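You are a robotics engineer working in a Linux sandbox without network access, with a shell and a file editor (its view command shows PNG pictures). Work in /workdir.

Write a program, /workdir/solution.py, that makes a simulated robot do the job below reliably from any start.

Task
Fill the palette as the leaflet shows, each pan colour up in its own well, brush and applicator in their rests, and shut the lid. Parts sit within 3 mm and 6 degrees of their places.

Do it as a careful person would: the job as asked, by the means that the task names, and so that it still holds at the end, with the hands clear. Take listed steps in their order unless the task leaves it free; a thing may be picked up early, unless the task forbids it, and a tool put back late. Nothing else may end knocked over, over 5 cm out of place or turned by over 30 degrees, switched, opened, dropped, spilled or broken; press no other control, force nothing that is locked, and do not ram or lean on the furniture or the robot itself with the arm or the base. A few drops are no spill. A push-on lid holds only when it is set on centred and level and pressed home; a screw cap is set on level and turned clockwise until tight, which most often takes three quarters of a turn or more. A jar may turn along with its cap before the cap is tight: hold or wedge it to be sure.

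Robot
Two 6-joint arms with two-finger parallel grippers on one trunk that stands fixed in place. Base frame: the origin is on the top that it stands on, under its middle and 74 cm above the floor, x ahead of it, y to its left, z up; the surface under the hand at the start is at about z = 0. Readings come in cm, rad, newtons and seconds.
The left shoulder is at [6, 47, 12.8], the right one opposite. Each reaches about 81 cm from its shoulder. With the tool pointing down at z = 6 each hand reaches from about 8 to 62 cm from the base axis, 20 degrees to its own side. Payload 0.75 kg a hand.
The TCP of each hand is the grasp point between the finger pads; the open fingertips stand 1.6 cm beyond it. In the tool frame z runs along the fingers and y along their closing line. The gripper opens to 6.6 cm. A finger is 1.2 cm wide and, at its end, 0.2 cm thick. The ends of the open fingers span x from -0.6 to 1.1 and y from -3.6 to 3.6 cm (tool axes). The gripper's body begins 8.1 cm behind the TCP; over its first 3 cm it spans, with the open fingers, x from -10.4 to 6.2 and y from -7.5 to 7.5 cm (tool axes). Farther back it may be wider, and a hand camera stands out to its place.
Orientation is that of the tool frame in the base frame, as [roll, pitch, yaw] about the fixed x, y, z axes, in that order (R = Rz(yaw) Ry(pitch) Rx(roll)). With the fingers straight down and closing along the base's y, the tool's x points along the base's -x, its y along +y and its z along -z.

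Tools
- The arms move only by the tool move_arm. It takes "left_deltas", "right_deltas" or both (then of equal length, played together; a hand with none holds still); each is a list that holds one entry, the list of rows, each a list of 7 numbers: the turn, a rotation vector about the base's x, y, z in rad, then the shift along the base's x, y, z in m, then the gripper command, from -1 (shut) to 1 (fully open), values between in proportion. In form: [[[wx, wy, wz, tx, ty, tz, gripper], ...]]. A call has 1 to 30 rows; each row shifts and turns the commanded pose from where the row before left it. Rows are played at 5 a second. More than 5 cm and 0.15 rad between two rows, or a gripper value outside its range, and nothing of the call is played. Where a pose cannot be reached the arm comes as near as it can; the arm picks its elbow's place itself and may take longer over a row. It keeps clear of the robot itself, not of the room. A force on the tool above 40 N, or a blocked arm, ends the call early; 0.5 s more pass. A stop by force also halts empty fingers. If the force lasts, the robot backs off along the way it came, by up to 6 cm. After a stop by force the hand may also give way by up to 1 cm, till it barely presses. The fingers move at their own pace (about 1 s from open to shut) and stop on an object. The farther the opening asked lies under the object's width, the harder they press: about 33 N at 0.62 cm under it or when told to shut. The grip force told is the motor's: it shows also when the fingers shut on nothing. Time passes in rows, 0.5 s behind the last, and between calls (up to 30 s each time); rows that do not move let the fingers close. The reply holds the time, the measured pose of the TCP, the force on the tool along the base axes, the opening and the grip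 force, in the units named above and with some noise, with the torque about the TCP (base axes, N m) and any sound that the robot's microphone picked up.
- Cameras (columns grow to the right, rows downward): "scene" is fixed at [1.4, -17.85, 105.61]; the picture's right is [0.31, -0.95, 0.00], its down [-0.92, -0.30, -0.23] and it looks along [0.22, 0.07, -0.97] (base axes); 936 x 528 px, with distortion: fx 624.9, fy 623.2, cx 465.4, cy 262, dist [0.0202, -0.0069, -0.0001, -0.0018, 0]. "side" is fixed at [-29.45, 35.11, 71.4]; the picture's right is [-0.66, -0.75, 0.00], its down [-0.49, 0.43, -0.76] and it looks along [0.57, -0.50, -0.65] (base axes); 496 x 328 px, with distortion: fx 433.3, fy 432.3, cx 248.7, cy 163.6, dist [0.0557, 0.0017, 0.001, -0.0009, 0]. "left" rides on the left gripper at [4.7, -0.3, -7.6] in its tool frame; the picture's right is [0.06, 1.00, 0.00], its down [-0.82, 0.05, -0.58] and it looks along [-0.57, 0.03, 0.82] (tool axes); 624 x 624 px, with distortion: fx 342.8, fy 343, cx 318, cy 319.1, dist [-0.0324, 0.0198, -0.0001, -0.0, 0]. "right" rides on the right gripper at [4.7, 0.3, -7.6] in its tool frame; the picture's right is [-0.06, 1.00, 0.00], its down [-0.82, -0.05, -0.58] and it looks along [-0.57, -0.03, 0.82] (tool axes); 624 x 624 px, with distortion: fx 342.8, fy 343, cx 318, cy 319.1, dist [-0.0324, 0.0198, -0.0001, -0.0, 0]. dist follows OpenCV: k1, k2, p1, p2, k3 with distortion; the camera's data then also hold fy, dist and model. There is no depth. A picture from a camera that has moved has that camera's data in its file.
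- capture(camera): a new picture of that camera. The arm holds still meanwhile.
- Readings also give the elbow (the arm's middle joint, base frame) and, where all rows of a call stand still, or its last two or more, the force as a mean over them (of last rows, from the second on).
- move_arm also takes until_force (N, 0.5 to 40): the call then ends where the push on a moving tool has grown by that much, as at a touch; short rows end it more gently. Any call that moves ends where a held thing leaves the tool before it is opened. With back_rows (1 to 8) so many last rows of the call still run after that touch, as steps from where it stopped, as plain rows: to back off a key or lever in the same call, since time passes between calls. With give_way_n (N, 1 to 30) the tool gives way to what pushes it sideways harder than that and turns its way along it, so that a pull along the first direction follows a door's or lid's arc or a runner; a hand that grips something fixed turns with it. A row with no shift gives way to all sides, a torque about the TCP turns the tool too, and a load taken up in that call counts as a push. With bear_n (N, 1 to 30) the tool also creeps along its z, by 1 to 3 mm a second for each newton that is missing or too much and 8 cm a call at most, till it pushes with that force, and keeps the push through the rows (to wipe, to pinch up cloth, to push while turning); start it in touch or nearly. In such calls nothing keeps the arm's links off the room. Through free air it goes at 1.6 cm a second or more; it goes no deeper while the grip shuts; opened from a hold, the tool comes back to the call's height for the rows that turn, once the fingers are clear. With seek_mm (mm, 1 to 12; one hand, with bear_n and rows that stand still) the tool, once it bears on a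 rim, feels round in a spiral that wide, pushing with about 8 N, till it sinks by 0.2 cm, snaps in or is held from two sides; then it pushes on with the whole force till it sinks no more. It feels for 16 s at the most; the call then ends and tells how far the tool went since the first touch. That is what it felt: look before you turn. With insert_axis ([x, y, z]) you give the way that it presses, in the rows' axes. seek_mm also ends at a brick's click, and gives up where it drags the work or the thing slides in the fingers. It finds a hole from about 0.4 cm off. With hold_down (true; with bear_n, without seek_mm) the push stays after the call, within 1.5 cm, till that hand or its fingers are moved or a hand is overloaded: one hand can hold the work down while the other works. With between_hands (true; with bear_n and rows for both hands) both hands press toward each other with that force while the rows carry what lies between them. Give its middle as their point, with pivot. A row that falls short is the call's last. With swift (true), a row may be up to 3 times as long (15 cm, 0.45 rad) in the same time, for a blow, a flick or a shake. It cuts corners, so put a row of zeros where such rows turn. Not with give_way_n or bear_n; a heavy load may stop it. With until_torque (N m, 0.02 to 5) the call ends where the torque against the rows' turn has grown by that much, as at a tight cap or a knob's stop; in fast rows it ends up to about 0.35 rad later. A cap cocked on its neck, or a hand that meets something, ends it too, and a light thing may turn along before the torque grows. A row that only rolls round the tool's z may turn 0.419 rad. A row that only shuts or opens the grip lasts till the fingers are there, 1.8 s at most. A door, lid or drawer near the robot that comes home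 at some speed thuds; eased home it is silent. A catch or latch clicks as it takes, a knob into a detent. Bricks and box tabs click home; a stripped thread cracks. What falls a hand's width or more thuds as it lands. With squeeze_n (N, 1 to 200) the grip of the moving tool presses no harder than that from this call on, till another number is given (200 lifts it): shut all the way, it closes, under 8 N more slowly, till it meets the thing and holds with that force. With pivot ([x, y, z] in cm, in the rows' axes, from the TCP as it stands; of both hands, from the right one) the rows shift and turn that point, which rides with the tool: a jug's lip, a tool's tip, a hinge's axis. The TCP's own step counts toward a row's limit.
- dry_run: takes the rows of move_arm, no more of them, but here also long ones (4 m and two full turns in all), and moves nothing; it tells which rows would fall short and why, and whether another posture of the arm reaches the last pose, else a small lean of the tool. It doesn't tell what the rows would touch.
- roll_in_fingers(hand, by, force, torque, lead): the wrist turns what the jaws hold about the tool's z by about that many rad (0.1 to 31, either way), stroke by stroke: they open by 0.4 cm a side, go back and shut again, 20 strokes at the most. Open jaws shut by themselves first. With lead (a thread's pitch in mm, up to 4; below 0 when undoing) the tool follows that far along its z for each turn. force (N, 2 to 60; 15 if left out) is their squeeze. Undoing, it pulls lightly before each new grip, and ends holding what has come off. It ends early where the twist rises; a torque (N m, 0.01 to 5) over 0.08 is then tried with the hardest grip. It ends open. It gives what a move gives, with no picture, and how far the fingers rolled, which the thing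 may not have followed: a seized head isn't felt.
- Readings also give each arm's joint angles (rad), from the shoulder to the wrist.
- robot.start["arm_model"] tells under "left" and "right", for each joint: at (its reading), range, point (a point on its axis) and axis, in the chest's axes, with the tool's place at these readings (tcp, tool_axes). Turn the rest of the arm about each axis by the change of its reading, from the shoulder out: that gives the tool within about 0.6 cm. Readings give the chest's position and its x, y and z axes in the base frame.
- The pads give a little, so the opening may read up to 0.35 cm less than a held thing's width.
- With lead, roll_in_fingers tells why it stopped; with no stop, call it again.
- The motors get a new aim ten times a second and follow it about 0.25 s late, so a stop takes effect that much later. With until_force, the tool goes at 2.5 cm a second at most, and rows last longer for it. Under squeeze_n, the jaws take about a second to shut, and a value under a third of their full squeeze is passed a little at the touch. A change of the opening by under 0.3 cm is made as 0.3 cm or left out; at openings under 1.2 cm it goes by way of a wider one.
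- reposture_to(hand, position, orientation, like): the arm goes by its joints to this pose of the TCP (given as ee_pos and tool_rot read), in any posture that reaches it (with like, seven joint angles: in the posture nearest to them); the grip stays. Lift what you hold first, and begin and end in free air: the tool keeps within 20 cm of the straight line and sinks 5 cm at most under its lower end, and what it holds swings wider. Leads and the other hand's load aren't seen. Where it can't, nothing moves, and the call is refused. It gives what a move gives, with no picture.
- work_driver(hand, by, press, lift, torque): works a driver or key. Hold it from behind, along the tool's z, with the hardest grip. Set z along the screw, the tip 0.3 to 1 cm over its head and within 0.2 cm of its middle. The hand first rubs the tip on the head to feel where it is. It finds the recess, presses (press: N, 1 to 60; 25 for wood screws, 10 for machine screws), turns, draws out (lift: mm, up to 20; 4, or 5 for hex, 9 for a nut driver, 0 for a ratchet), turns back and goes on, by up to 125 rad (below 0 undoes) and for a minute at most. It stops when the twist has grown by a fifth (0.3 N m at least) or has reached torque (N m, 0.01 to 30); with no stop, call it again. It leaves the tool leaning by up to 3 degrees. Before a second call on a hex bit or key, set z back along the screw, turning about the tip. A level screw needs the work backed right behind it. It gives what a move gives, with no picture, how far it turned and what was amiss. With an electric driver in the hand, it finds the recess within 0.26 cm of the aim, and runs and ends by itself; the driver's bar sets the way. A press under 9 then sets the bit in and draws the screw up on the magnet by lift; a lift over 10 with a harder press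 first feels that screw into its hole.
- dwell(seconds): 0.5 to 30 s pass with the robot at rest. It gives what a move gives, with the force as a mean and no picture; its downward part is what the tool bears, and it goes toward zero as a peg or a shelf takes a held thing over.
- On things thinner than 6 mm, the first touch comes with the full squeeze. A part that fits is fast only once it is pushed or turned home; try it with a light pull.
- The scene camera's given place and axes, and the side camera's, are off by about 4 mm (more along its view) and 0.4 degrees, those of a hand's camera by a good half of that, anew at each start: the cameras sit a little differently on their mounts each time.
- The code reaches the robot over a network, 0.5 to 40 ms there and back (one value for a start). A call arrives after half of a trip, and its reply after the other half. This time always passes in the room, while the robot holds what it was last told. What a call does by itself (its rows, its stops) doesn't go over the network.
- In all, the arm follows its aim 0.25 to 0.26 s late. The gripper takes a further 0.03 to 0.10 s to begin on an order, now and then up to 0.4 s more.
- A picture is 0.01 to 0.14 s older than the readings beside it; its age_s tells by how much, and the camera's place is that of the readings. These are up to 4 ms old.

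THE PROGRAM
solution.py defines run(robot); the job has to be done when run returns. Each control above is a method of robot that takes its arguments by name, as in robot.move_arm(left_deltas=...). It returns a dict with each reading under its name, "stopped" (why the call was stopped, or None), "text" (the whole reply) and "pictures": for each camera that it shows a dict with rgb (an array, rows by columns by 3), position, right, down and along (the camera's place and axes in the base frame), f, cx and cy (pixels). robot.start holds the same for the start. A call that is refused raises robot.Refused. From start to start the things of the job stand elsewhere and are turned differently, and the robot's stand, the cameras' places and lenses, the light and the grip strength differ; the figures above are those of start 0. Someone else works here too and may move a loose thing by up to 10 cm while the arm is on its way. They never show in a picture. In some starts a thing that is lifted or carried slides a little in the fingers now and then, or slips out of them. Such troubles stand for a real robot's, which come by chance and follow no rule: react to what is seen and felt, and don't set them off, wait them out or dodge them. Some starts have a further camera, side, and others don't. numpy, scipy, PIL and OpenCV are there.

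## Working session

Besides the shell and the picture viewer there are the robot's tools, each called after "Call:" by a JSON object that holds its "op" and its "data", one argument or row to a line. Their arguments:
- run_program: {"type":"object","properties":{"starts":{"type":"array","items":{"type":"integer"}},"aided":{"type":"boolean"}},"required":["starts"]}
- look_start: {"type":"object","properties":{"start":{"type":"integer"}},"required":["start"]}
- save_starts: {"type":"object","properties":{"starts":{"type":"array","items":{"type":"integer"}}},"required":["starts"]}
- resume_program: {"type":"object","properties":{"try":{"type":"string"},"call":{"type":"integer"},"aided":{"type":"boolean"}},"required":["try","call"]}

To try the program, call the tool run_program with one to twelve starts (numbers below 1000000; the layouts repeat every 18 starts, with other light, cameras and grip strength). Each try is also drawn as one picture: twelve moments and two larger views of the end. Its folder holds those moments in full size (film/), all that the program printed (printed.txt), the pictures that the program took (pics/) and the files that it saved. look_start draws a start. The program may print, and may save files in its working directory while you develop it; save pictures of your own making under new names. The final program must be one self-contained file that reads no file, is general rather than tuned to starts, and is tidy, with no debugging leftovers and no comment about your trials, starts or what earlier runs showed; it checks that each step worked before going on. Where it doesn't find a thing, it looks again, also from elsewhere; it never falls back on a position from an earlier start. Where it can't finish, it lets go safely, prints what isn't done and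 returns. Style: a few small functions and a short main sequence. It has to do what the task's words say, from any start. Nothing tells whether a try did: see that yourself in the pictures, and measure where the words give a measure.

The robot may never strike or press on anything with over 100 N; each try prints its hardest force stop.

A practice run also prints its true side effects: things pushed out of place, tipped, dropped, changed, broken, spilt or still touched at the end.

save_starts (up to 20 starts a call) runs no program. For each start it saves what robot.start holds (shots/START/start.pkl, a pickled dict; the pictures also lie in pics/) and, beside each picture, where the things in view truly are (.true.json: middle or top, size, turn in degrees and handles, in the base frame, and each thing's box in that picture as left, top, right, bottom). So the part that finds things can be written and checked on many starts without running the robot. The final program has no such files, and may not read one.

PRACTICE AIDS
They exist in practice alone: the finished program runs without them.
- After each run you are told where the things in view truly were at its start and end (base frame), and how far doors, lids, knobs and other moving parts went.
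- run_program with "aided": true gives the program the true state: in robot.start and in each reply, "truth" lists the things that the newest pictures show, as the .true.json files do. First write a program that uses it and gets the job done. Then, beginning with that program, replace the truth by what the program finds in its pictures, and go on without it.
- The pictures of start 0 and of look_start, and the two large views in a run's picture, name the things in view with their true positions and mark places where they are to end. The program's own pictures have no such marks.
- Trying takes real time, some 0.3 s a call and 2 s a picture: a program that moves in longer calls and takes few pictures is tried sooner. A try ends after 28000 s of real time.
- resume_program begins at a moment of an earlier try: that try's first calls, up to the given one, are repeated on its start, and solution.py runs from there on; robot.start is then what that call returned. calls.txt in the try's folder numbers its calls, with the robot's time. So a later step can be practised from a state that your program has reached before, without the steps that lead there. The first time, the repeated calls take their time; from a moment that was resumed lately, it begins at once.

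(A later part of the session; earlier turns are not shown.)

```bash
cd /workdir; cat src/c_view.py src/d_fit.py src/e_find.py src/f_leaf.py
```

```text
# ---------------------------------------------------------------- pictures

MAP_CORNER, MAP_SIZE, MAP_SCALE = np.array([0, -70]), (62, 112), 5
CHANNELS = np.array([[1 / 3, 1, 0.5], [1 / 3, -1, 0.5], [1 / 3, 0, -1]], np.float32)


class View:
    """A picture, the pose it was taken from, and the solids (clouds of corners) that hide parts of it."""

    def __init__(self, picture, pose, blockers=(), white=None):
        self.picture, self.pose, self.blockers, self.white = picture, pose, list(blockers), white
        self.rgb = picture['rgb'].astype(np.float32)
        self.smooth = cv2.GaussianBlur(self.rgb @ CHANNELS, (0, 0), 0.7)

    def project(self, points, camera=None):
        lens = self.picture
        x, y, depth = np.moveaxis(apply(inv(self.pose if camera is None else camera), points), -1, 0)
        x, y = x / np.maximum(depth, 0.5), y / np.maximum(depth, 0.5)
        k1, k2, p1, p2 = lens['dist'][:4]
        r2 = np.minimum(x * x + y * y, 2.5)
        radial = 1 + k1 * r2 + k2 * r2 * r2 + 2 * (p1 * y + p2 * x)
        return np.stack([lens['f'] * (x * radial + p2 * r2) + lens['cx'],
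                         lens['fy'] * (y * radial + p1 * r2) + lens['cy']], -1)

    def slopes(self, border):
        """Relative change of each channel along the columns and the rows, with an empty border."""
        soft = cv2.GaussianBlur(self.smooth, (0, 0), 0.8)
        slopes = np.stack(np.gradient(soft, axis=(1, 0)), -1) / (soft[..., :1, None] + 15)
        return np.pad(slopes, [(border, border)] * 2 + [(0, 0)] * 2)

    def open_sight(self, blockers=()):
        """1 where the picture shows what lies behind the blockers, else 0."""
        mask = np.zeros(self.rgb.shape[:2], np.uint8)
        mask[2:-2, 2:-2] = 1
        for corners in [*self.blockers, *blockers]:
            cv2.fillConvexPoly(mask, cv2.convexHull(self.project(corners).round().astype(np.int32)), 0)
        return mask

    def from_above(self, height, blockers=()):
        """The picture redrawn as a map of the table at that height (rows along x), and where it holds."""
        pixels = self.project(map_points(height))
        mask = self.open_sight(blockers)
        blurred = cv2.GaussianBlur(self.rgb, (0, 0), 0.1 * self.picture['f'] / self.pose[2, 3] / MAP_SCALE + 0.3)
        return sample(blurred, pixels), sample(mask, pixels) > 0


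def map_points(height):
    x, y = (np.arange(size * MAP_SCALE) / MAP_SCALE + corner for size, corner in zip(MAP_SIZE, MAP_CORNER))
    return grid(x, y, [height]).reshape(len(x), len(y), 3)


def sample(image, pixels):
    return cv2.remap(image, pixels.astype(np.float32), None, cv2.INTER_LINEAR)


def seen_edges(view, edges, pose, mask):
    """The edge points that the view shows: in the solid's frame, as pixels, their outward normals,
    and which of them lie on the outline."""
    to_eye = (inv(pose) @ view.pose)[:3, 3] - edges[:, 0]
    facing = np.einsum('ijk,ik->ji', edges[:, 2:4], to_eye) / norm(to_eye, axis=1)
    outline = facing[0] * facing[1] < 0
    keep = outline | ((facing.min(0) > 0.3) & (edges[:, 4, 0] > 0))
    points, along, face, other_face, _ = np.moveaxis(edges[keep], 1, 0)
    pixels, ahead, outside = view.project(apply(pose, np.array([
        points, points + 0.01 * along, points + 0.01 * (face + other_face)])))
    normals = unit((ahead - pixels) @ [[0, 1], [-1, 0]])
    normals *= np.where(((outside - pixels) * normals).sum(1) > 0, 1, -1)[:, None]
    shown = sample(mask, pixels[None] + normals * np.array([-1, 3])[:, None, None]).all(0) if len(points) else []
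    return points[shown], pixels[shown], normals[shown], outline[keep][shown]


def contrast(change, dark):
    """Strength of a change of colour; round a dark solid only a step up in brightness counts."""
    return change[..., 0] if dark else norm(change, axis=-1)


def best_shift(slopes, pixels, normals, reach, dark):
    """The score and the shift, up to reach pixels, that lays most edge points on edges of the picture."""
    votes, thin = 0, len(pixels) // 200 + 1
    for (u, v), normal in zip(pixels[::thin].round().astype(int), normals[::thin].astype(np.float32)):
        patch = slopes[v:v + 2 * reach + 1, u:u + 2 * reach + 1]
        across, along = (contrast(patch @ way, dark) for way in (normal, normal[::-1] * np.float32([1, -1])))
        votes = votes + np.tanh(30 * np.maximum(across - np.abs(along), 0)) * thin
    _, top, _, where = cv2.minMaxLoc(cv2.GaussianBlur(votes, (0, 0), 1))
    return top - 0.35 * len(pixels), np.array(where) - reach


def nearest_edges(view, pixels, normals, radius, dark):
    """The strongest edge within the radius along each normal, and whether there is one."""
    steps = np.arange(-radius - 1, radius + 1.1, 0.5)
    profile = sample(view.smooth, pixels[:, None] + steps[:, None] * normals[:, None])
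    strength = contrast(profile[:, 2:] - profile[:, :-2], dark) / (profile[..., :1].mean(1) + 15)
    before, peak, after = strength[:, :-2], strength[:, 1:-1], strength[:, 2:]
    offsets = steps[2:-2] + 0.25 * (before - after) / np.minimum(before - 2 * peak + after, -1e-9)
    merit = np.where((peak > 0.018) & (peak >= np.maximum(before, after)), peak * (1 - 0.4 * (steps[2:-2] / radius) ** 2), 0)
    best = np.arange(len(pixels)), merit.argmax(1)
    return pixels + np.clip(offsets[best], -radius, radius)[:, None] * normals, merit[best] > 0


def softened(residuals, scale):
    return residuals / np.sqrt(1 + (residuals / scale) ** 2)


class Fit:
    """A solid's pose, fitted to the edges in a view.

    slack is how far the pose may be from the best of the guesses (x, y, z, turns about them, in the solid's
    frame), reach how many pixels it may be off. support is the share of its visible outline that was found.
    """

    def __init__(self, view, edges, guesses, slack, reach, dark=False, blockers=()):
        mask, slopes = view.open_sight(blockers), view.slopes(reach)
        self.view, self.mask, self.support, self.count = view, mask, 0, 0
        tries = [(guess, *seen_edges(view, edges, guess, mask)[:3]) for guess in np.reshape(guesses, (-1, 4, 4))]
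        tries = [(*best_shift(slopes, *t[2:], reach, dark), *t) for t in tries if len(t[1]) >= 10]
        if not tries:
            return
        _, moved, guess, points, pixels, normals = max(tries, key=lambda t: t[0])
        found, sharp, step = pixels + moved, np.ones(len(points)), np.zeros(6)

        def misfit(step):
            return sharp * ((view.project(apply(guess @ pose_of(step * slack), points)) - found) * normals).sum(1)
        for scale, radius in ((50, 5), (2, 3), (1.5, 2.5), (1.2, 2.5), (1, None)):
            step = least_squares(lambda s: np.r_[softened(misfit(s), scale), s], step, method='lm', xtol=1e-4, ftol=1e-4).x
            self.pose = guess @ pose_of(step * slack)
            if radius:
                points, pixels, normals, outline = seen_edges(view, edges, self.pose, mask)
                if outline.sum() < 10:
                    return
                found, sharp = nearest_edges(view, pixels, normals, radius, dark)
        self.points, self.hits = points, sharp & (np.abs(misfit(step)) < 1.5)
        self.count, self.support = self.hits.sum(), self.hits[outline].mean()


# ---------------------------------------------------------------- finding things

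def tones(rgb, white):
    """Log brightness, red against green, and yellow against blue."""
    return np.log(rgb / white + 0.08).astype(np.float32) @ CHANNELS


def white_of(view):
    """The colour that the white trays and palette have for this camera."""
    picture, valid = view.from_above(1)
    pixels = picture[valid]
    low, high = np.percentile(pixels.min(1), [90, 97])
    return pixels[(pixels.min(1) >= low) & (pixels.min(1) <= high)].mean(0)


def unlikeness(tone, wanted):
    """The squared distance of a tone from the wanted one, which may lie in shadow."""
    change = tone - np.float32(wanted)
    spread = 0.055 + 0.22 * np.hypot(*wanted[1:])
    light = change[..., 0] / np.where(change[..., 0] < 0, 0.6, 0.35)
    return light ** 2 + (change[..., 1] ** 2 + change[..., 2] ** 2) / spread ** 2


def beyond(points, half):
    """Signed distance of points from a centred box."""
    excess = np.abs(points) - half
    return norm(np.maximum(excess, 0), axis=-1) + np.minimum(excess.max(-1), 0)


def best_match(scores, distance, size, band, yaws, allowed):
    """Where on a map of scores a figure, given by its signed distance, stands out most from the band round it."""
    span = np.arange(-int(size * MAP_SCALE), int(size * MAP_SCALE) + 1) / MAP_SCALE
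    best = (-1, None)
    for yaw in yaws:
        away = distance(grid(span, span) @ turn(Z, yaw)[:2, :2]).reshape(len(span), -1)
        inside, around = away < 0, (away > band[0]) & (away < band[1])
        response = cv2.filter2D(scores, -1, inside / inside.sum() - around / around.sum(), borderType=cv2.BORDER_CONSTANT)
        _, top, _, (column, row) = cv2.minMaxLoc(response, allowed.astype(np.uint8))
        if top > best[0] and row >= 0:
            best = top, shift(*(MAP_CORNER + np.array([row, column]) / MAP_SCALE), 0) @ turn(Z, yaw)
    return best


def spot_palette(view):
    """The palette's rough pose, from the pattern of its dark wells."""
    def from_walls(points):
        squares = np.abs(points[:, None] - SQUARE_WELLS).max(-1).min(1) - 1.7
        rounds = norm(points[:, None] - ROUND_WELLS, axis=-1).min(1) - 2.13
        nearest = np.minimum(squares, rounds)
        return np.where(nearest < -0.25, 9, nearest - 0.25)
    picture, valid = view.from_above(FLOOR + 0.3)
    light = np.log(picture.mean(-1) + 15)
    dark = np.clip(cv2.morphologyEx(light, cv2.MORPH_BLACKHAT, np.ones((7, 7))), 0, 0.4) * valid
    return best_match(dark, from_walls, 16, (0.1, 0.4), np.arange(0, 360, 2.5) * DEG, valid)


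def spot_trays(pale, allowed):
    """The poses of the two trays, from the pale rims that a map shows."""
    def from_rim(points):
        away = beyond(points, TRAY_HALF[:2])
        return np.where(away < -2.5, 9, away)
    trays = []
    for _ in range(2):
        trays.append(best_match(pale, from_rim, 19, (0, 1.5), np.arange(0, 180, 2) * DEG, allowed)[1])
        allowed = allowed & (map_distance(trays[-1], TRAY_HALF) > 8)
    return trays


def map_distance(pose, half):
    """How far each point of the map lies outside the footprint of a level box."""
    return beyond(apply(inv(pose), map_points(0))[..., :2], half[:2])


def map_table(view, palette, solids):
    """The trays, and for each point of the map the room to the nearest clutter. The solids are no clutter."""
    picture, valid = view.from_above(1)
    tone = tones(picture, view.white)
    table = np.median(tone[map_distance(palette @ shift(0, -10, 0), (15, 1.5)) < 0], 0)
    change = tone - table
    pale = np.clip(1 - norm(tone[..., 1:], axis=-1) / norm(table[1:]), 0, 0.5) + np.clip(2 * change[..., 0], 0, 0.5)
    known = valid & ~view.from_above(1, solids)[1]
    trays = spot_trays(np.where(valid & ~known, pale, 0.4).astype(np.float32), map_distance(palette, PALETTE_HALF) > 8)
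    for tray in trays:
        known |= map_distance(tray, TRAY_HALF) < 1.5
    bare = valid & (norm(change[..., 1:], axis=-1) < 0.09) & (np.abs(change[..., 0] + 0.15) < 0.45)
    disc = cv2.getStructuringElement(cv2.MORPH_ELLIPSE, (6 * MAP_SCALE + 1,) * 2)
    free = cv2.morphologyEx(cv2.medianBlur((bare | known).astype(np.uint8), 9), cv2.MORPH_CLOSE, disc)
    return trays, cv2.distanceTransform(free, cv2.DIST_L2, 5) / MAP_SCALE


TONES = dict(cream=(0.08, 0.02, 0.15), gold=(-0.35, 0.2, 0.86), brown=(-0.75, 0.31, 0.35), green=(-0.64, -0.5, 0.27),
             blue=(-0.56, -0.36, -0.76), black=(-1.1, -0.01, -0.04), purple=(-0.44, 0.37, -0.48),
             red=(-0.76, 1.05, 0.45), teal=(-0.53, -0.88, -0.48), grey=(-0.3, -0.03, -0.06),
             pink=(-0.13, 0.42, 0.01), orange=(-0.38, 0.54, 0.79), brush=(-0.6, 0.33, -0.48), applicator=(-0.5, 0.24, 0.9))
BARE = (0.1, 0, 0)
SHAPES = dict.fromkeys(TONES, SQUARE) | dict(pink=ROUND, orange=ROUND, brush=STICK, applicator=STICK)


def spot_part(name, tone, valid, allowed):
    """How well, and where, a map of tones shows a patch of the part's colour and outline."""
    scores = (np.exp(-0.5 * unlikeness(tone, TONES[name])) * valid).astype(np.float32)
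    if SHAPES[name] is STICK:
        return best_match(scores, lambda p: beyond(p, (3.5, 0.35)), 5.5, (0.4, 1.2), np.arange(0, 180, 6) * DEG, allowed)
    radius = SHAPES[name].half[0]
    return best_match(scores, lambda p: norm(p, axis=1) - radius + 0.1, 4, (1.0, 1.7), [0], allowed)


def shows_colour(fit, part):
    """Whether the top of a fitted solid is in sight and has the part's colour, for the light on the floor round it."""
    view, half = fit.view, part.shape.half
    top = view.project(apply(fit.pose, grid(*[np.linspace(-0.6, 0.6, 7)] * 2, [0.9]) * half))[None]
    floor = view.project(apply(fit.pose, np.c_[np.sign(CIRCLE) * np.minimum(1, 1.5 * np.abs(CIRCLE)) * (half[:2] + 0.8),
                                               np.full(len(CIRCLE), -half[2])]))[None]
    shown = sample(fit.mask, top) > 0
    if shown.mean() < 0.6:
        return False
    light = np.percentile((sample(view.rgb, floor) / view.white).max(-1), 75)
    tone = fit.tone = np.median(tones(sample(view.rgb, top)[shown], view.white * light), 0)
    rivals = [BARE] + [TONES[name] for name in TONES if SHAPES[name] is part.shape]
    return min(rivals, key=lambda rival: unlikeness(tone, rival)) == TONES[part.name]


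def fit_part(view, part, guesses, slack, reach, blockers=()):
    """The part's outline, fitted within reach (cm) of the guesses."""
    distance = norm(np.reshape(guesses, (-1, 4, 4))[0, :3, 3] - view.pose[:3, 3])
    return Fit(view, part.shape.edges, guesses, slack, int(reach * view.picture['f'] / distance) + 2, False, blockers)


def spots_of(view, part, allowed, blockers):
    """Places on the map where a view shows the part's colour and outline, the likeliest first."""
    picture, valid = view.from_above(2 * part.shape.half[2] + TRAY_FLOOR, blockers)
    light = cv2.morphologyEx((picture / view.white).max(-1), cv2.MORPH_CLOSE, np.ones((5 * MAP_SCALE,) * 2))
    tone = tones(picture, view.white * np.maximum(light, 0.4)[..., None])
    for _ in range(3):
        score, spot = spot_part(part.name, tone, valid, allowed & valid)
        if score < 0.15:
            return
        yield spot
        allowed = allowed & (map_distance(spot, part.shape.half) > 1)


def lid_angle_in(view, palette):
    """The angle at which the lid's pink walls explain most of the picture beside the palette's own pink rim."""
    tone = tones(view.rgb, view.white)
    rim = [corners_of(palette @ shift(*middle * PALETTE_HALF), PALETTE_HALF * (1 - middle ** 2) + 0.6)
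           for middle in np.array([[1, 0, 0], [-1, 0, 0], [0, 1, 0], [0, -1, 0]])]
    evidence = np.where((tone[..., 1] > 0.25) & (np.abs(tone[..., 2]) < 0.25), 1., -1.) * view.open_sight(rim)
    depths = np.linspace(0.3, LID_DEPTH - 0.3, 6)
    walls = np.vstack([grid(np.arange(-15, 15, 0.2), [-LID_LENGTH], depths), grid([-15.1, 15.1], np.arange(-15, 0, 0.2), depths)])
    angles = np.arange(0, 126) * DEG
    pixels = view.project(apply(palette @ HINGE @ turn(X, -angles), walls))
    return angles[sample(evidence, pixels).sum(1).argmax()]


LEAFLET_SCALE = 1.14


def pink_frames(view):
    """Pixels of the corners of each pink four-sided outline in view, from the top left clockwise."""
    tone, lens = tones(cv2.GaussianBlur(view.rgb, (0, 0), 0.8), view.white), view.picture
    pink = ((tone[..., 1] > 0.16) & (tone[..., 2] < 0.3) & (tone[..., 0] > -1.1)).astype(np.uint8)
    for contour in cv2.findContours(pink, cv2.RETR_LIST, cv2.CHAIN_APPROX_SIMPLE)[0]:
        hull = cv2.convexHull(contour)
        corners = cv2.approxPolyDP(hull, 0.02 * cv2.arcLength(hull, True), True)[:, 0].astype(np.float32)
        if len(corners) == 4 and cv2.contourArea(hull) > 4000:
            rays = np.c_[(corners - (lens['cx'], lens['cy'])) / lens['f'], np.ones(4)] @ view.pose[:3, :3].T
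            rise = rays[:, 2] / norm(rays, axis=1)
            yield np.roll(corners, -np.argmax(rise + np.roll(rise, -1)), 0)


def read_leaflet(view):
    """The leaflet's pose and the place in the palette that it shows for each part, or None."""
    frame = np.float32([[-1, 1], [1, 1], [1, -1], [-1, -1]] * PALETTE_HALF[:2])
    for corners in pink_frames(view):
        drawing = cv2.getPerspectiveTransform(frame, corners)

        def colour_at(places, half):
            patch = np.array(places)[:, None] + grid(*[np.linspace(-1, 1, 9)] * 2) * half
            return np.median(sample(view.rgb, cv2.perspectiveTransform(patch, drawing)), 1)
        paper = colour_at([(0, -3.2)], (12, 0.3))
        homes, doubt = {}, 0
        for shape, places in ((SQUARE, SQUARE_WELLS), (ROUND, ROUND_WELLS), (STICK, RESTS)):
            names = [name for name in TONES if SHAPES[name] is shape]
            tone = tones(colour_at(places, 0.6 * shape.half[:2]), paper)
            mismatch = np.array([unlikeness(tone, TONES[name]) for name in names])
            for row, column in zip(*linear_sum_assignment(mismatch)):
                homes[names[row]] = shift(*places[column], FLOOR + shape.seat)
                doubt = max(doubt, mismatch[row, column])
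        printed = np.c_[frame * LEAFLET_SCALE, np.zeros(4)]
        facing = np.arctan2(view.pose[1, 2], view.pose[0, 2]) - np.pi / 2
        fit = least_squares(lambda pose: (view.project(apply(leaning(pose), printed)) - corners).ravel(),
                            [*(view.pose[:3, 3] + 35 * view.pose[:3, 2]), facing, 1])
        view.doubt = doubt, fit.cost
        if doubt < 9 and np.abs(fit.fun).max() < 3:
            return leaning(fit.x), homes


def leaning(pose):
    return shift(*pose[:3]) @ turn(Z, pose[3]) @ turn(X, pose[4])
```

```bash
cd /workdir; cat src/g_bench.py src/h_plan.py src/i_move.py
```

```text
# ---------------------------------------------------------------- what is known of the table

CLUTTER_HEIGHT = 7


class Part:
    """pose is None while it is not known where the part lies; hint is where to look for it first."""

    def __init__(self, name):
        self.name, self.shape = name, SHAPES[name]
        self.pose = self.hint = self.home = None
        self.seated, self.setbacks = False, 0

    def lose(self, hint):
        self.pose, self.hint, self.seated = None, hint[:2, 3], False


class Bench:
    """The arms, the poses of the things on the table, and a map of the room that other clutter leaves."""

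    def __init__(self, robot):
        self.robot, self.arms = robot, [Arm(robot, 'left'), Arm(robot, 'right')]
        self.parts = [Part(name) for name in TONES]
        self.palette = self.leaflet = self.room = self.scene = None
        self.lid_angle = LID_OPEN
        self.trays, self.cradles = [], []

    def lid(self):
        pose = self.palette @ HINGE @ turn(X, -self.lid_angle)
        return pose @ shift(0, -7.7, LID_DEPTH / 2), np.array([15.3, 7.8, LID_DEPTH / 2])

    def cards(self):
        return [] if self.leaflet is None else [(self.leaflet @ shift(0, -3.5, -3), np.array([21.5, 15.5, 3]))]

    def floor_at(self, pose):
        floors = [(self.palette, PALETTE_HALF, FLOOR + WALL)] + [(tray, TRAY_HALF, TRAY_FLOOR) for tray in self.trays]
        return max(height * (beyond((inv(floor) @ pose)[:2, 3], half[:2]) < 0) for floor, half, height in floors)

    def move_palette(self, pose):
        self.palette = pose
        for part in self.parts:
            if part.seated:
                part.pose = pose @ part.home

    def tall_things(self, floor):
        """Boxes (pose, half size) round the table up to a height, the robot's pole and feet, the leaflet and the lid."""
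        return [(shift(30, 0, floor - 5), (90, 120, 5)), (shift(1, 0, 0), (5, 5, 8)), (shift(-4, 0, 0), (8, 3, 60)),
                (shift(6, 47, 0), (9, 9, 7)), (shift(6, -47, 0), (9, 9, 7)), *self.cards(), self.lid()]

    def obstacles(self, without):
        things = self.tall_things(-0.3) + [(self.palette, PALETTE_HALF)]
        for tray in self.trays:
            for side in (-1, 1):
                things += [(tray @ shift(side * (TRAY_HALF[0] - 0.2), 0, 0), TRAY_HALF * (0, 1, 1) + (0.2, 0, 0)),
                           (tray @ shift(0, side * (TRAY_HALF[1] - 0.2), 0), TRAY_HALF * (1, 0, 1) + (0, 0.2, 0))]
        things += [(pose @ shift(side * 4.3, 0, -0.4), (1.8, 0.8, 0.7)) for pose in self.cradles for side in (-1, 1)]
        return things + [(part.pose, part.shape.half) for part in self.parts if part is not without and part.pose is not None]

    def room_at(self, points):
        cells = np.clip(((points[..., :2] - MAP_CORNER) * MAP_SCALE).astype(int), 0, np.array(self.room.shape) - 1)
        return self.room[cells[..., 0], cells[..., 1]]


# ---------------------------------------------------------------- planning

TILTS = np.arange(-40, 51, 10) * DEG
RELAY_COST, PLAY, HOVER = 3.0, 0.9, 1.5


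def skin(*spans):
    """Points about 2 cm apart on the surface of a box."""
    points = grid(*(np.linspace(low, high, int((high - low) / 2.2) + 2) for low, high in spans))
    return points[np.isclose(points[..., None], spans).any((1, 2))]


BODY = np.vstack([skin((-3, 3), (-7.5, 7.5), (-10, -8.1)), skin((-3, 3), (-3, 3), (-22, -12)),
                  skin((-11, -5), (-2.1, 2.1), (-13.5, -9.6)), skin((4.2, 6.2), (-1, 1), (-9.4, -7.3))])
LIMB = grid([0], [0], np.arange(9, 31, 3))


def tightness(bench, arm, q, gap, obstacles, loose=False):
    """How near the arm and its load come to things: 1 where just a margin is left. Loose fingers get a wide one."""
    fingers = np.vstack([finger(gap, side, back, 0.13 * (back > 3))[0]
                         for side in (-1, 1) for back in (0, 0.7, 1.5, 3, 4.5, 6.5)])
    load = apply(arm.hold, skin(*np.outer(arm.part.shape.half, (-1, 1)))) if loose and arm.part else np.zeros((0, 3))
    hand = np.vstack([fingers, BODY, load])
    upper, fore, tool = arm.links(q)
    points = np.concatenate([apply(tool, hand), apply(fore, LIMB), apply(upper, LIMB[2:])], -2)
    limbs = np.arange(points.shape[-2]) >= len(hand)
    margin = np.full(len(limbs), 1.2)
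    if not loose:
        margin[:len(fingers)] = 0.15 + 0.13 * (TIP - fingers[:, 2])

    def strain(distance):
        return (margin / np.maximum(distance - 4 * limbs, 0.01)).max(-1) ** 2
    total = strain(np.maximum(bench.room_at(points), points[..., 2] - CLUTTER_HEIGHT))
    x, y, z = np.moveaxis(points, -1, 0).astype(np.float32)
    for pose, half in obstacles:
        (cx, cy, cz), (dx, dy, dz), reach = pose[:3, 3], np.abs(pose[:3, :3]) @ half, np.float32(4 + 4 * limbs)
        near = (z < cz + dz + reach) & (np.abs(x - cx) < dx + reach) & (np.abs(y - cy) < dy + reach)
        if near.any():
            distance = np.full(near.shape, 99.)
            distance[near] = beyond(apply(inv(pose), points[near]), half)
            total += strain(distance)
    return total


def joint_room(q):
    return np.minimum(q - LOWEST, HIGHEST - q).min(-1)


def effort(bench, arm, paths, gap, obstacles, loose=False):
    """The cost of each path of tool poses (..., waypoint, 4, 4): infinite if out of reach or too tight."""
    q = arm.joints(paths)
    room = joint_room(q).min(-1)
    cost = np.full(room.shape, np.inf)
    tight = tightness(bench, arm, q[room > 0], gap, obstacles, loose).max(-1)
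    cost[room > 0] = np.where(tight < 1.6, 3 * tight, np.inf)
    return cost + np.exp(-10 * np.maximum(room, 0))


def grasps(shape):
    """The tool's pose in a part's frame for each of the tilts, with the fingertips' lowest corner at the same depth."""
    tips = shift(0.3 * np.tan(TILTS), 0, 0.5 * np.abs(np.sin(TILTS)) - shape.tip_depth)
    return tips @ turn(Y, np.pi - TILTS) @ shift(-TIP_X, 0, -TIP)


def approach(tool):
    """The way to a grasp: along the tool to just above it, then straight down."""
    near = shift(0, 0, HOVER) @ tool
    return np.stack([near @ shift(0, 0, -6), near @ shift(0, 0, -3), near, tool], -3)


def handling(bench, part, poses):
    """The cost, for each arm, pose and tilt, of taking or leaving the part."""
    awkward = (TILTS / (25 * DEG)) ** 2 * np.where(TILTS > 0, 1, 0.7)
    paths, gap = approach(poses[..., None, :, :] @ grasps(part.shape)), 2 * part.shape.half[1] + PLAY
    return awkward + np.array([effort(bench, arm, paths, gap, bench.obstacles(part)) for arm in bench.arms])


def taking(bench, part):
    """The cost, for each arm, start and tilt, of getting hold of a part; only its present hold, if it is in a hand."""
    for who, arm in enumerate(bench.arms):
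        if arm.part is part:
            costs = np.full((2, 1, len(TILTS)), np.inf)
            costs[who, 0, np.abs(TILTS - np.arctan2(arm.hold[2, 0], -arm.hold[2, 2])).argmin()] = 0
            return costs
    return handling(bench, part, part.pose @ part.shape.starts) + 8 * np.abs(part.shape.twists)[:, None]


def free_spots(bench, part, arms):
    """Poses (spot, heading) on the bare table near these arms, and which of them have room for the part."""
    spots = grid(np.arange(8, 52, 2.), np.arange(-50, 31, 2.), [part.shape.half[2]])
    poses = shift(*spots.T)[:, None] @ turn(Z, np.arange(12) * 30 * DEG)
    rim = apply(poses, grid(np.linspace(-1, 1, 5), [-1, 1], [0]) * part.shape.half)
    room = bench.room_at(rim)
    for pose, half in bench.obstacles(part)[1:] + [(tray, TRAY_HALF) for tray in bench.trays]:
        room = np.minimum(room, beyond(apply(inv(pose), rim), half))
    free = room.min(-1) > 1.8
    stretch = sum((norm(spots[:, :2] - arm.base[:2, 3], axis=1) - 35) ** 2 for arm in arms)
    nearest = np.argsort(np.where(free.any(1), stretch, np.inf))[:60:2]
    return poses[nearest], free[nearest]


class Move:
    """The cheapest next move for a part: arm, start, grasp and goal, its cost, and whether the goal is its home.

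    Where no arm can bring it home in one go, it is left on the table where an arm can take it on from.
    start is a turn in the part's frame; the goal is in the palette's frame if it is the home.
    """

    def __init__(self, bench, part):
        shape, homes, take = part.shape, part.home @ part.shape.turns, taking(bench, part)
        give = handling(bench, part, bench.palette @ homes)
        direct = take.min(1) + give.min(1)
        who, tilt = np.unravel_index(direct.argmin(), direct.shape)
        self.cost, self.goal, self.home = direct.min(), homes[give[who, :, tilt].argmin()], True
        if self.cost > RELAY_COST + take.min() + give.min() + 1:
            poses, free = free_spots(bench, part, [bench.arms[costs.min((1, 2)).argmin()] for costs in (take, give)])
            stop = np.where(free[..., None], handling(bench, part, poses), np.inf)
            onward = (stop + give.min(1)[:, None, None]).min((0, 3))
            period = 12 // min(12, len(shape.turns))
            onward = np.tile(onward.reshape(len(poses), -1, period).min(1), 12 // period)
            relay = RELAY_COST + take.min(1)[:, None, None] + stop + onward[..., None]
            if relay.min() < self.cost:
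                who, spot, heading, tilt = np.unravel_index(relay.argmin(), relay.shape)
                self.cost, self.goal, self.home = relay.min(), poses[spot, heading], False
        self.arm, self.start, self.grasp = bench.arms[who], shape.starts[take[who, :, tilt].argmin()], grasps(shape)[tilt]


# ---------------------------------------------------------------- moving and looking

def travel(bench, arm, goal):
    """Brings an arm through free air to joint angles, over or round what is in the way; the other one waits aside."""
    for other in bench.arms:
        if other is not arm and goal is not arm.aside and np.abs(other.q - other.aside).max() > 0.15:
            travel(bench, other, other.aside)
    obstacles = bench.tall_things(3)

    def strain(*path):
        return tightness(bench, arm, densify(np.array(path), 0.04), max(arm.gap, arm.opening), obstacles, True)

    def exits(q):
        backed = arm.joints(arm.tool(q) @ shift(0, 0, [-5, -10]))
        vias = [q + rise * RAISE for rise in (0, 0.12, 0.25, 0.4, 0.6)] + [*backed, *(backed + 0.25 * RAISE)]
        vias = [via for via in vias if joint_room(via) >= min(0, joint_room(q))]
        return [(via, 2 * norm(via - q) + 20 * (strain(q, via).max() - strain(q, q).max())) for via in vias]
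    start, best = arm.q, (np.inf, None)
    for cost, out, back in sorted(((a + b, out, back) for out, a in exits(start) for back, b in exits(goal)),
                                  key=lambda way: way[0]):
        if cost < best[0]:
            best = min(best, (cost + 6 * strain(out, back).max(), [out, back, goal]), key=lambda way: way[0])
    if strain(start, *best[1]).max() > 3 + 2 * max(strain(start, start).max(), strain(goal, goal).max()):
        raise Setback(f'no free way was found for the {arm.side} arm')
    arm.follow(best[1])


def look_at(bench, points, arms, height, seen=()):
    """Takes an arm's camera to where it sees the points clear of the lid, away from the postures already used."""
    leans = np.concatenate([turn(Z, way) @ turn(Y, [15 * DEG, 30 * DEG]) @ turn(Z, -way) for way in np.arange(8) * 45 * DEG])
    leans = np.concatenate([[np.eye(4)], leans])[:, None]
    tools = shift(*np.mean(points, 0)) @ leans @ turn(Z, np.arange(12) * 30 * DEG) @ shift(-2, 0, height) @ DOWN
    tools = tools.reshape(-1, 4, 4)
    lid, half = bench.lid()
    costs = []
    for arm in arms:
        eyes = (tools @ arm.mount)[:, None, None, :3, 3]
        rays = points[:, None] + np.linspace(0.03, 1, 30)[:, None] * (eyes - points[:, None])
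        hidden = (beyond(apply(inv(lid), rays), half) < 0.8).any(-1).mean(-1)
        q = arm.joints(tools)
        costs.append(effort(bench, arm, tools[:, None], FULL_GAP, bench.tall_things(3), True) + 8 * hidden
                     + 10 * (1 + tools[:, 2, 2]) + 0.2 * norm(q - arm.q, axis=1)
                     + sum(4 * np.exp(-norm(tools[:, :3, :3] - before[:3, :3], axis=(1, 2)) ** 2) for before in seen))
    who, best = np.unravel_index(np.argmin(costs), np.shape(costs))
    if not np.isfinite(costs[who][best]):
        raise Setback('no arm can look there')
    arm = arms[who]
    if not arm.part:
        arm.opening = FULL_GAP
    travel(bench, arm, arm.joints(tools[best]))
    return arm, arm.look()


def survey(bench):
    """Takes both arms aside and finds the palette, its lid, the trays and the clutter in the scene camera."""
    for arm in bench.arms:
        if arm.command is None:
            arm.regain()
        if bench.room is None:
            arm.follow([arm.q + 0.1 * RAISE, arm.aside])
        elif np.abs(arm.q - arm.aside).max() > 0.15:
            travel(bench, arm, arm.aside)
    picture = bench.robot.capture(camera='scene')['pictures']['scene']
    view = bench.scene = View(picture, camera_pose(picture))
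    view.white = white_of(view)
    score, palette = spot_palette(view)
    if score < 0.08:
        raise Setback('the palette was not seen')
    if bench.palette is None or not close(palette, bench.palette, 2.5, 5 * DEG):
        bench.move_palette(palette)
    angle = lid_angle_in(view, palette)
    if abs(angle - bench.lid_angle) > 7 * DEG:
        bench.lid_angle = angle
    chart(bench)


def chart(bench):
    solids = [(bench.palette, PALETTE_HALF), bench.lid(), *bench.cards()]
    trays, bench.room = map_table(bench.scene, bench.palette, [corners_of(pose, half + 1.5) for pose, half in solids])
    bench.trays = [next((old for old in bench.trays if norm((old - tray)[:2, 3]) < 2.5), tray) for tray in trays]


def close(pose, other, distance, angle):
    step = step_of(inv(other) @ pose)
    return norm(step[:3]) < distance and norm(step[3:]) < angle


def fit_palette(bench, view, rough, blockers=()):
    """The palette's pose in a view; a rough search also tries it turned, and a well further each way."""
    guesses, distance = [np.eye(4)], view.pose[2, 3]
    if rough:
        guesses += [*turn(Z, np.array([-6, -3, 3, 6]) * DEG), *shift([-4.6, 4.6, 0, 0], [0, 0, -4.75, 4.75], 0)]
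    filled = [corners_of(part.pose, part.shape.half + 0.05) for part in bench.parts if part.seated]
    reach = (0.7 + 0.09 * distance if rough else 0.4) * view.picture['f'] / distance
    fit = Fit(view, PALETTE, bench.palette @ guesses, [2, 2, 1, 0.07, 0.07, 0.07] if rough else [0.3, 0.3, 0.3, 0.01, 0.01, 0.02],
              int(reach), True, filled + list(blockers))
    if fit.support < 0.6 or fit.count < 60:
        raise Setback('the palette was not where it was expected')
    return fit.pose


def wells_of(bench):
    return apply(bench.palette, np.c_[SQUARE_WELLS + ROUND_WELLS + RESTS, np.full(14, FLOOR + WALL)])


def find_mount(arm, view):
    """Corrects the camera's place on the hand by the outline of the open fingers."""
    edges = np.vstack([edges_of(finger(arm.gap, side, 3.1), spacing=0.1) for side in (-1, 1)])
    depths = np.arange(-0.45, 0.61, 0.15)
    fit = Fit(View(view.picture, arm.told_mount), edges[edges[:, 0, 2] > TIP - 3], shift(-0.42 * depths, 0, depths),
              [0.2, 0.2, 0.2, 0.004, 0.004, 0.004], 20, True)
    return fit.support, inv(fit.pose) @ arm.told_mount


def calibrate(bench):
    """Finds each arm's joint offsets, camera mount and white from views of the palette in several postures."""
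    sightings = []
    for who, arm in enumerate(bench.arms):
        views, mounts = [], []
        for height in (24, 18, 22):
            _, view = look_at(bench, wells_of(bench), [arm], height, [view.pose @ inv(arm.mount) for view in views])
            sightings.append((who, arm.joints(arm.read), inv(view.pose) @ fit_palette(bench, view, True)))
            views.append(view)
            mounts.append(find_mount(arm, view))
        arm.mount = max(mounts, key=lambda mount: mount[0])[1]
        arm.white = np.median([white_of(view) for view in views], 0)

    def palette_at(unknowns):
        return shift(*unknowns[12:14], 0) @ turn(Z, unknowns[14])

    def errors(unknowns):
        offsets = unknowns[:12].reshape(2, 6)
        misses = [step_of(inv(palette_at(unknowns)) @ bench.arms[who].tool(q + offsets[who]) @ bench.arms[who].mount @ seen)
                  for who, q, seen in sightings]
        return np.r_[np.ravel(misses / np.array([0.1, 0.1, 0.1, 0.005, 0.005, 0.005])),
                     np.ravel(offsets / (np.array([0.4, 0.4, 0.5, 2, 2, 2]) * DEG))]
    fit = least_squares(errors, np.r_[np.zeros(12), bench.palette[:2, 3], yaw_of(bench.palette)], loss='soft_l1', f_scale=2)
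    if np.abs(fit.fun).max() > 12:
        raise Setback('the views of the palette disagree')
    for arm, offset in zip(bench.arms, fit.x[:12].reshape(2, 6)):
        arm.offset = offset
    bench.move_palette(palette_at(fit.x))


def study_leaflet(bench):
    """Looks ahead with the right hand's camera, in one direction after another, until the leaflet is read."""
    arm = bench.arms[1]
    for x, y, heading, rise in ((22, -17, 5, 59), (19, -20, 22, 59), (20, -22, -12, 59), (26, -17, 5, 70), (20, -30, 40, 50)):
        travel(bench, arm, arm.joints(shift(x, y, 36) @ turn(Z, heading * DEG) @ turn(Y, -rise * DEG) @ DOWN))
        reading = read_leaflet(arm.look())
        if reading:
            bench.leaflet, homes = reading
            for part in bench.parts:
                part.home = homes[part.name]
            return chart(bench)
    raise Setback('the leaflet could not be read')


def find_parts(bench, view):
    """Looks in a hand's view for all parts whose place is unknown, and corrects the trays that it shows."""
    for index, tray in enumerate(bench.trays):
        fit = Fit(view, TRAY, tray @ turn(Z, np.array([0, -2, 2]) * DEG), [1, 1, 0.1, 0.003, 0.003, 0.05], 25)
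        if fit.support > 0.75 and fit.count > 90 and norm((view.pose - tray)[:2, 3]) < 22:
            bench.trays[index] = fit.pose
    allowed = (bench.room > 0) & (map_distance(view.pose @ shift(0, -8, 25), (0, 0)) < 20)
    for part in bench.parts:
        if part.pose is not None:
            allowed &= map_distance(part.pose, part.shape.half) > 0.3
    for part in bench.parts:
        if part.pose is None and all(arm.part is not part for arm in bench.arms):
            part.pose = find_part(bench, view, part, allowed)


def find_part(bench, view, part, allowed):
    yaws = {SQUARE: np.arange(0, 90, 10), ROUND: np.zeros(1), STICK: np.arange(-6, 7, 3)}[part.shape] * DEG
    for spot in spots_of(view, part, allowed, [corners_of(*card) for card in bench.cards()]):
        floor = bench.floor_at(spot)
        cradled = part.shape is STICK and floor == TRAY_FLOOR
        guess = spot @ shift(0, 0, floor + (part.shape.seat if cradled else part.shape.half[2]))
        fit = fit_part(view, part, guess @ turn(Z, yaws), [1, 1, 0.05, 0.01, 0.01, 0.15], 1.0)
        if fit.support > 0.75 and shows_colour(fit, part):
            bench.cradles += [fit.pose] if cradled else []
            return fit.pose


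def search(bench, part):
    """Looks for a part: where it was last, where the scene shows its colour, on the trays, then all over the table."""
    cards = [corners_of(*card) for card in bench.cards()]
    places = [] if part.hint is None else [part.hint]
    spots = [spot[:2, 3] for spot in spots_of(bench.scene, part, bench.room > 0, cards)]
    places += spots[:1] + [tray[:2, 3] for tray in bench.trays] + spots[1:]
    places += [place for place in grid([15., 30, 43], np.arange(-52., 30, 16)) if bench.room_at(place) > 0]
    seen = []
    for place in places:
        with suppress(Setback):
            arm, view = look_at(bench, np.array([[*place, 1]]), bench.arms, 20, seen[-1:])
            seen.append(arm.tool())
            find_parts(bench, view)
        if part.pose is not None:
            return
    raise Setback(f'the {part.name} was not found')
```

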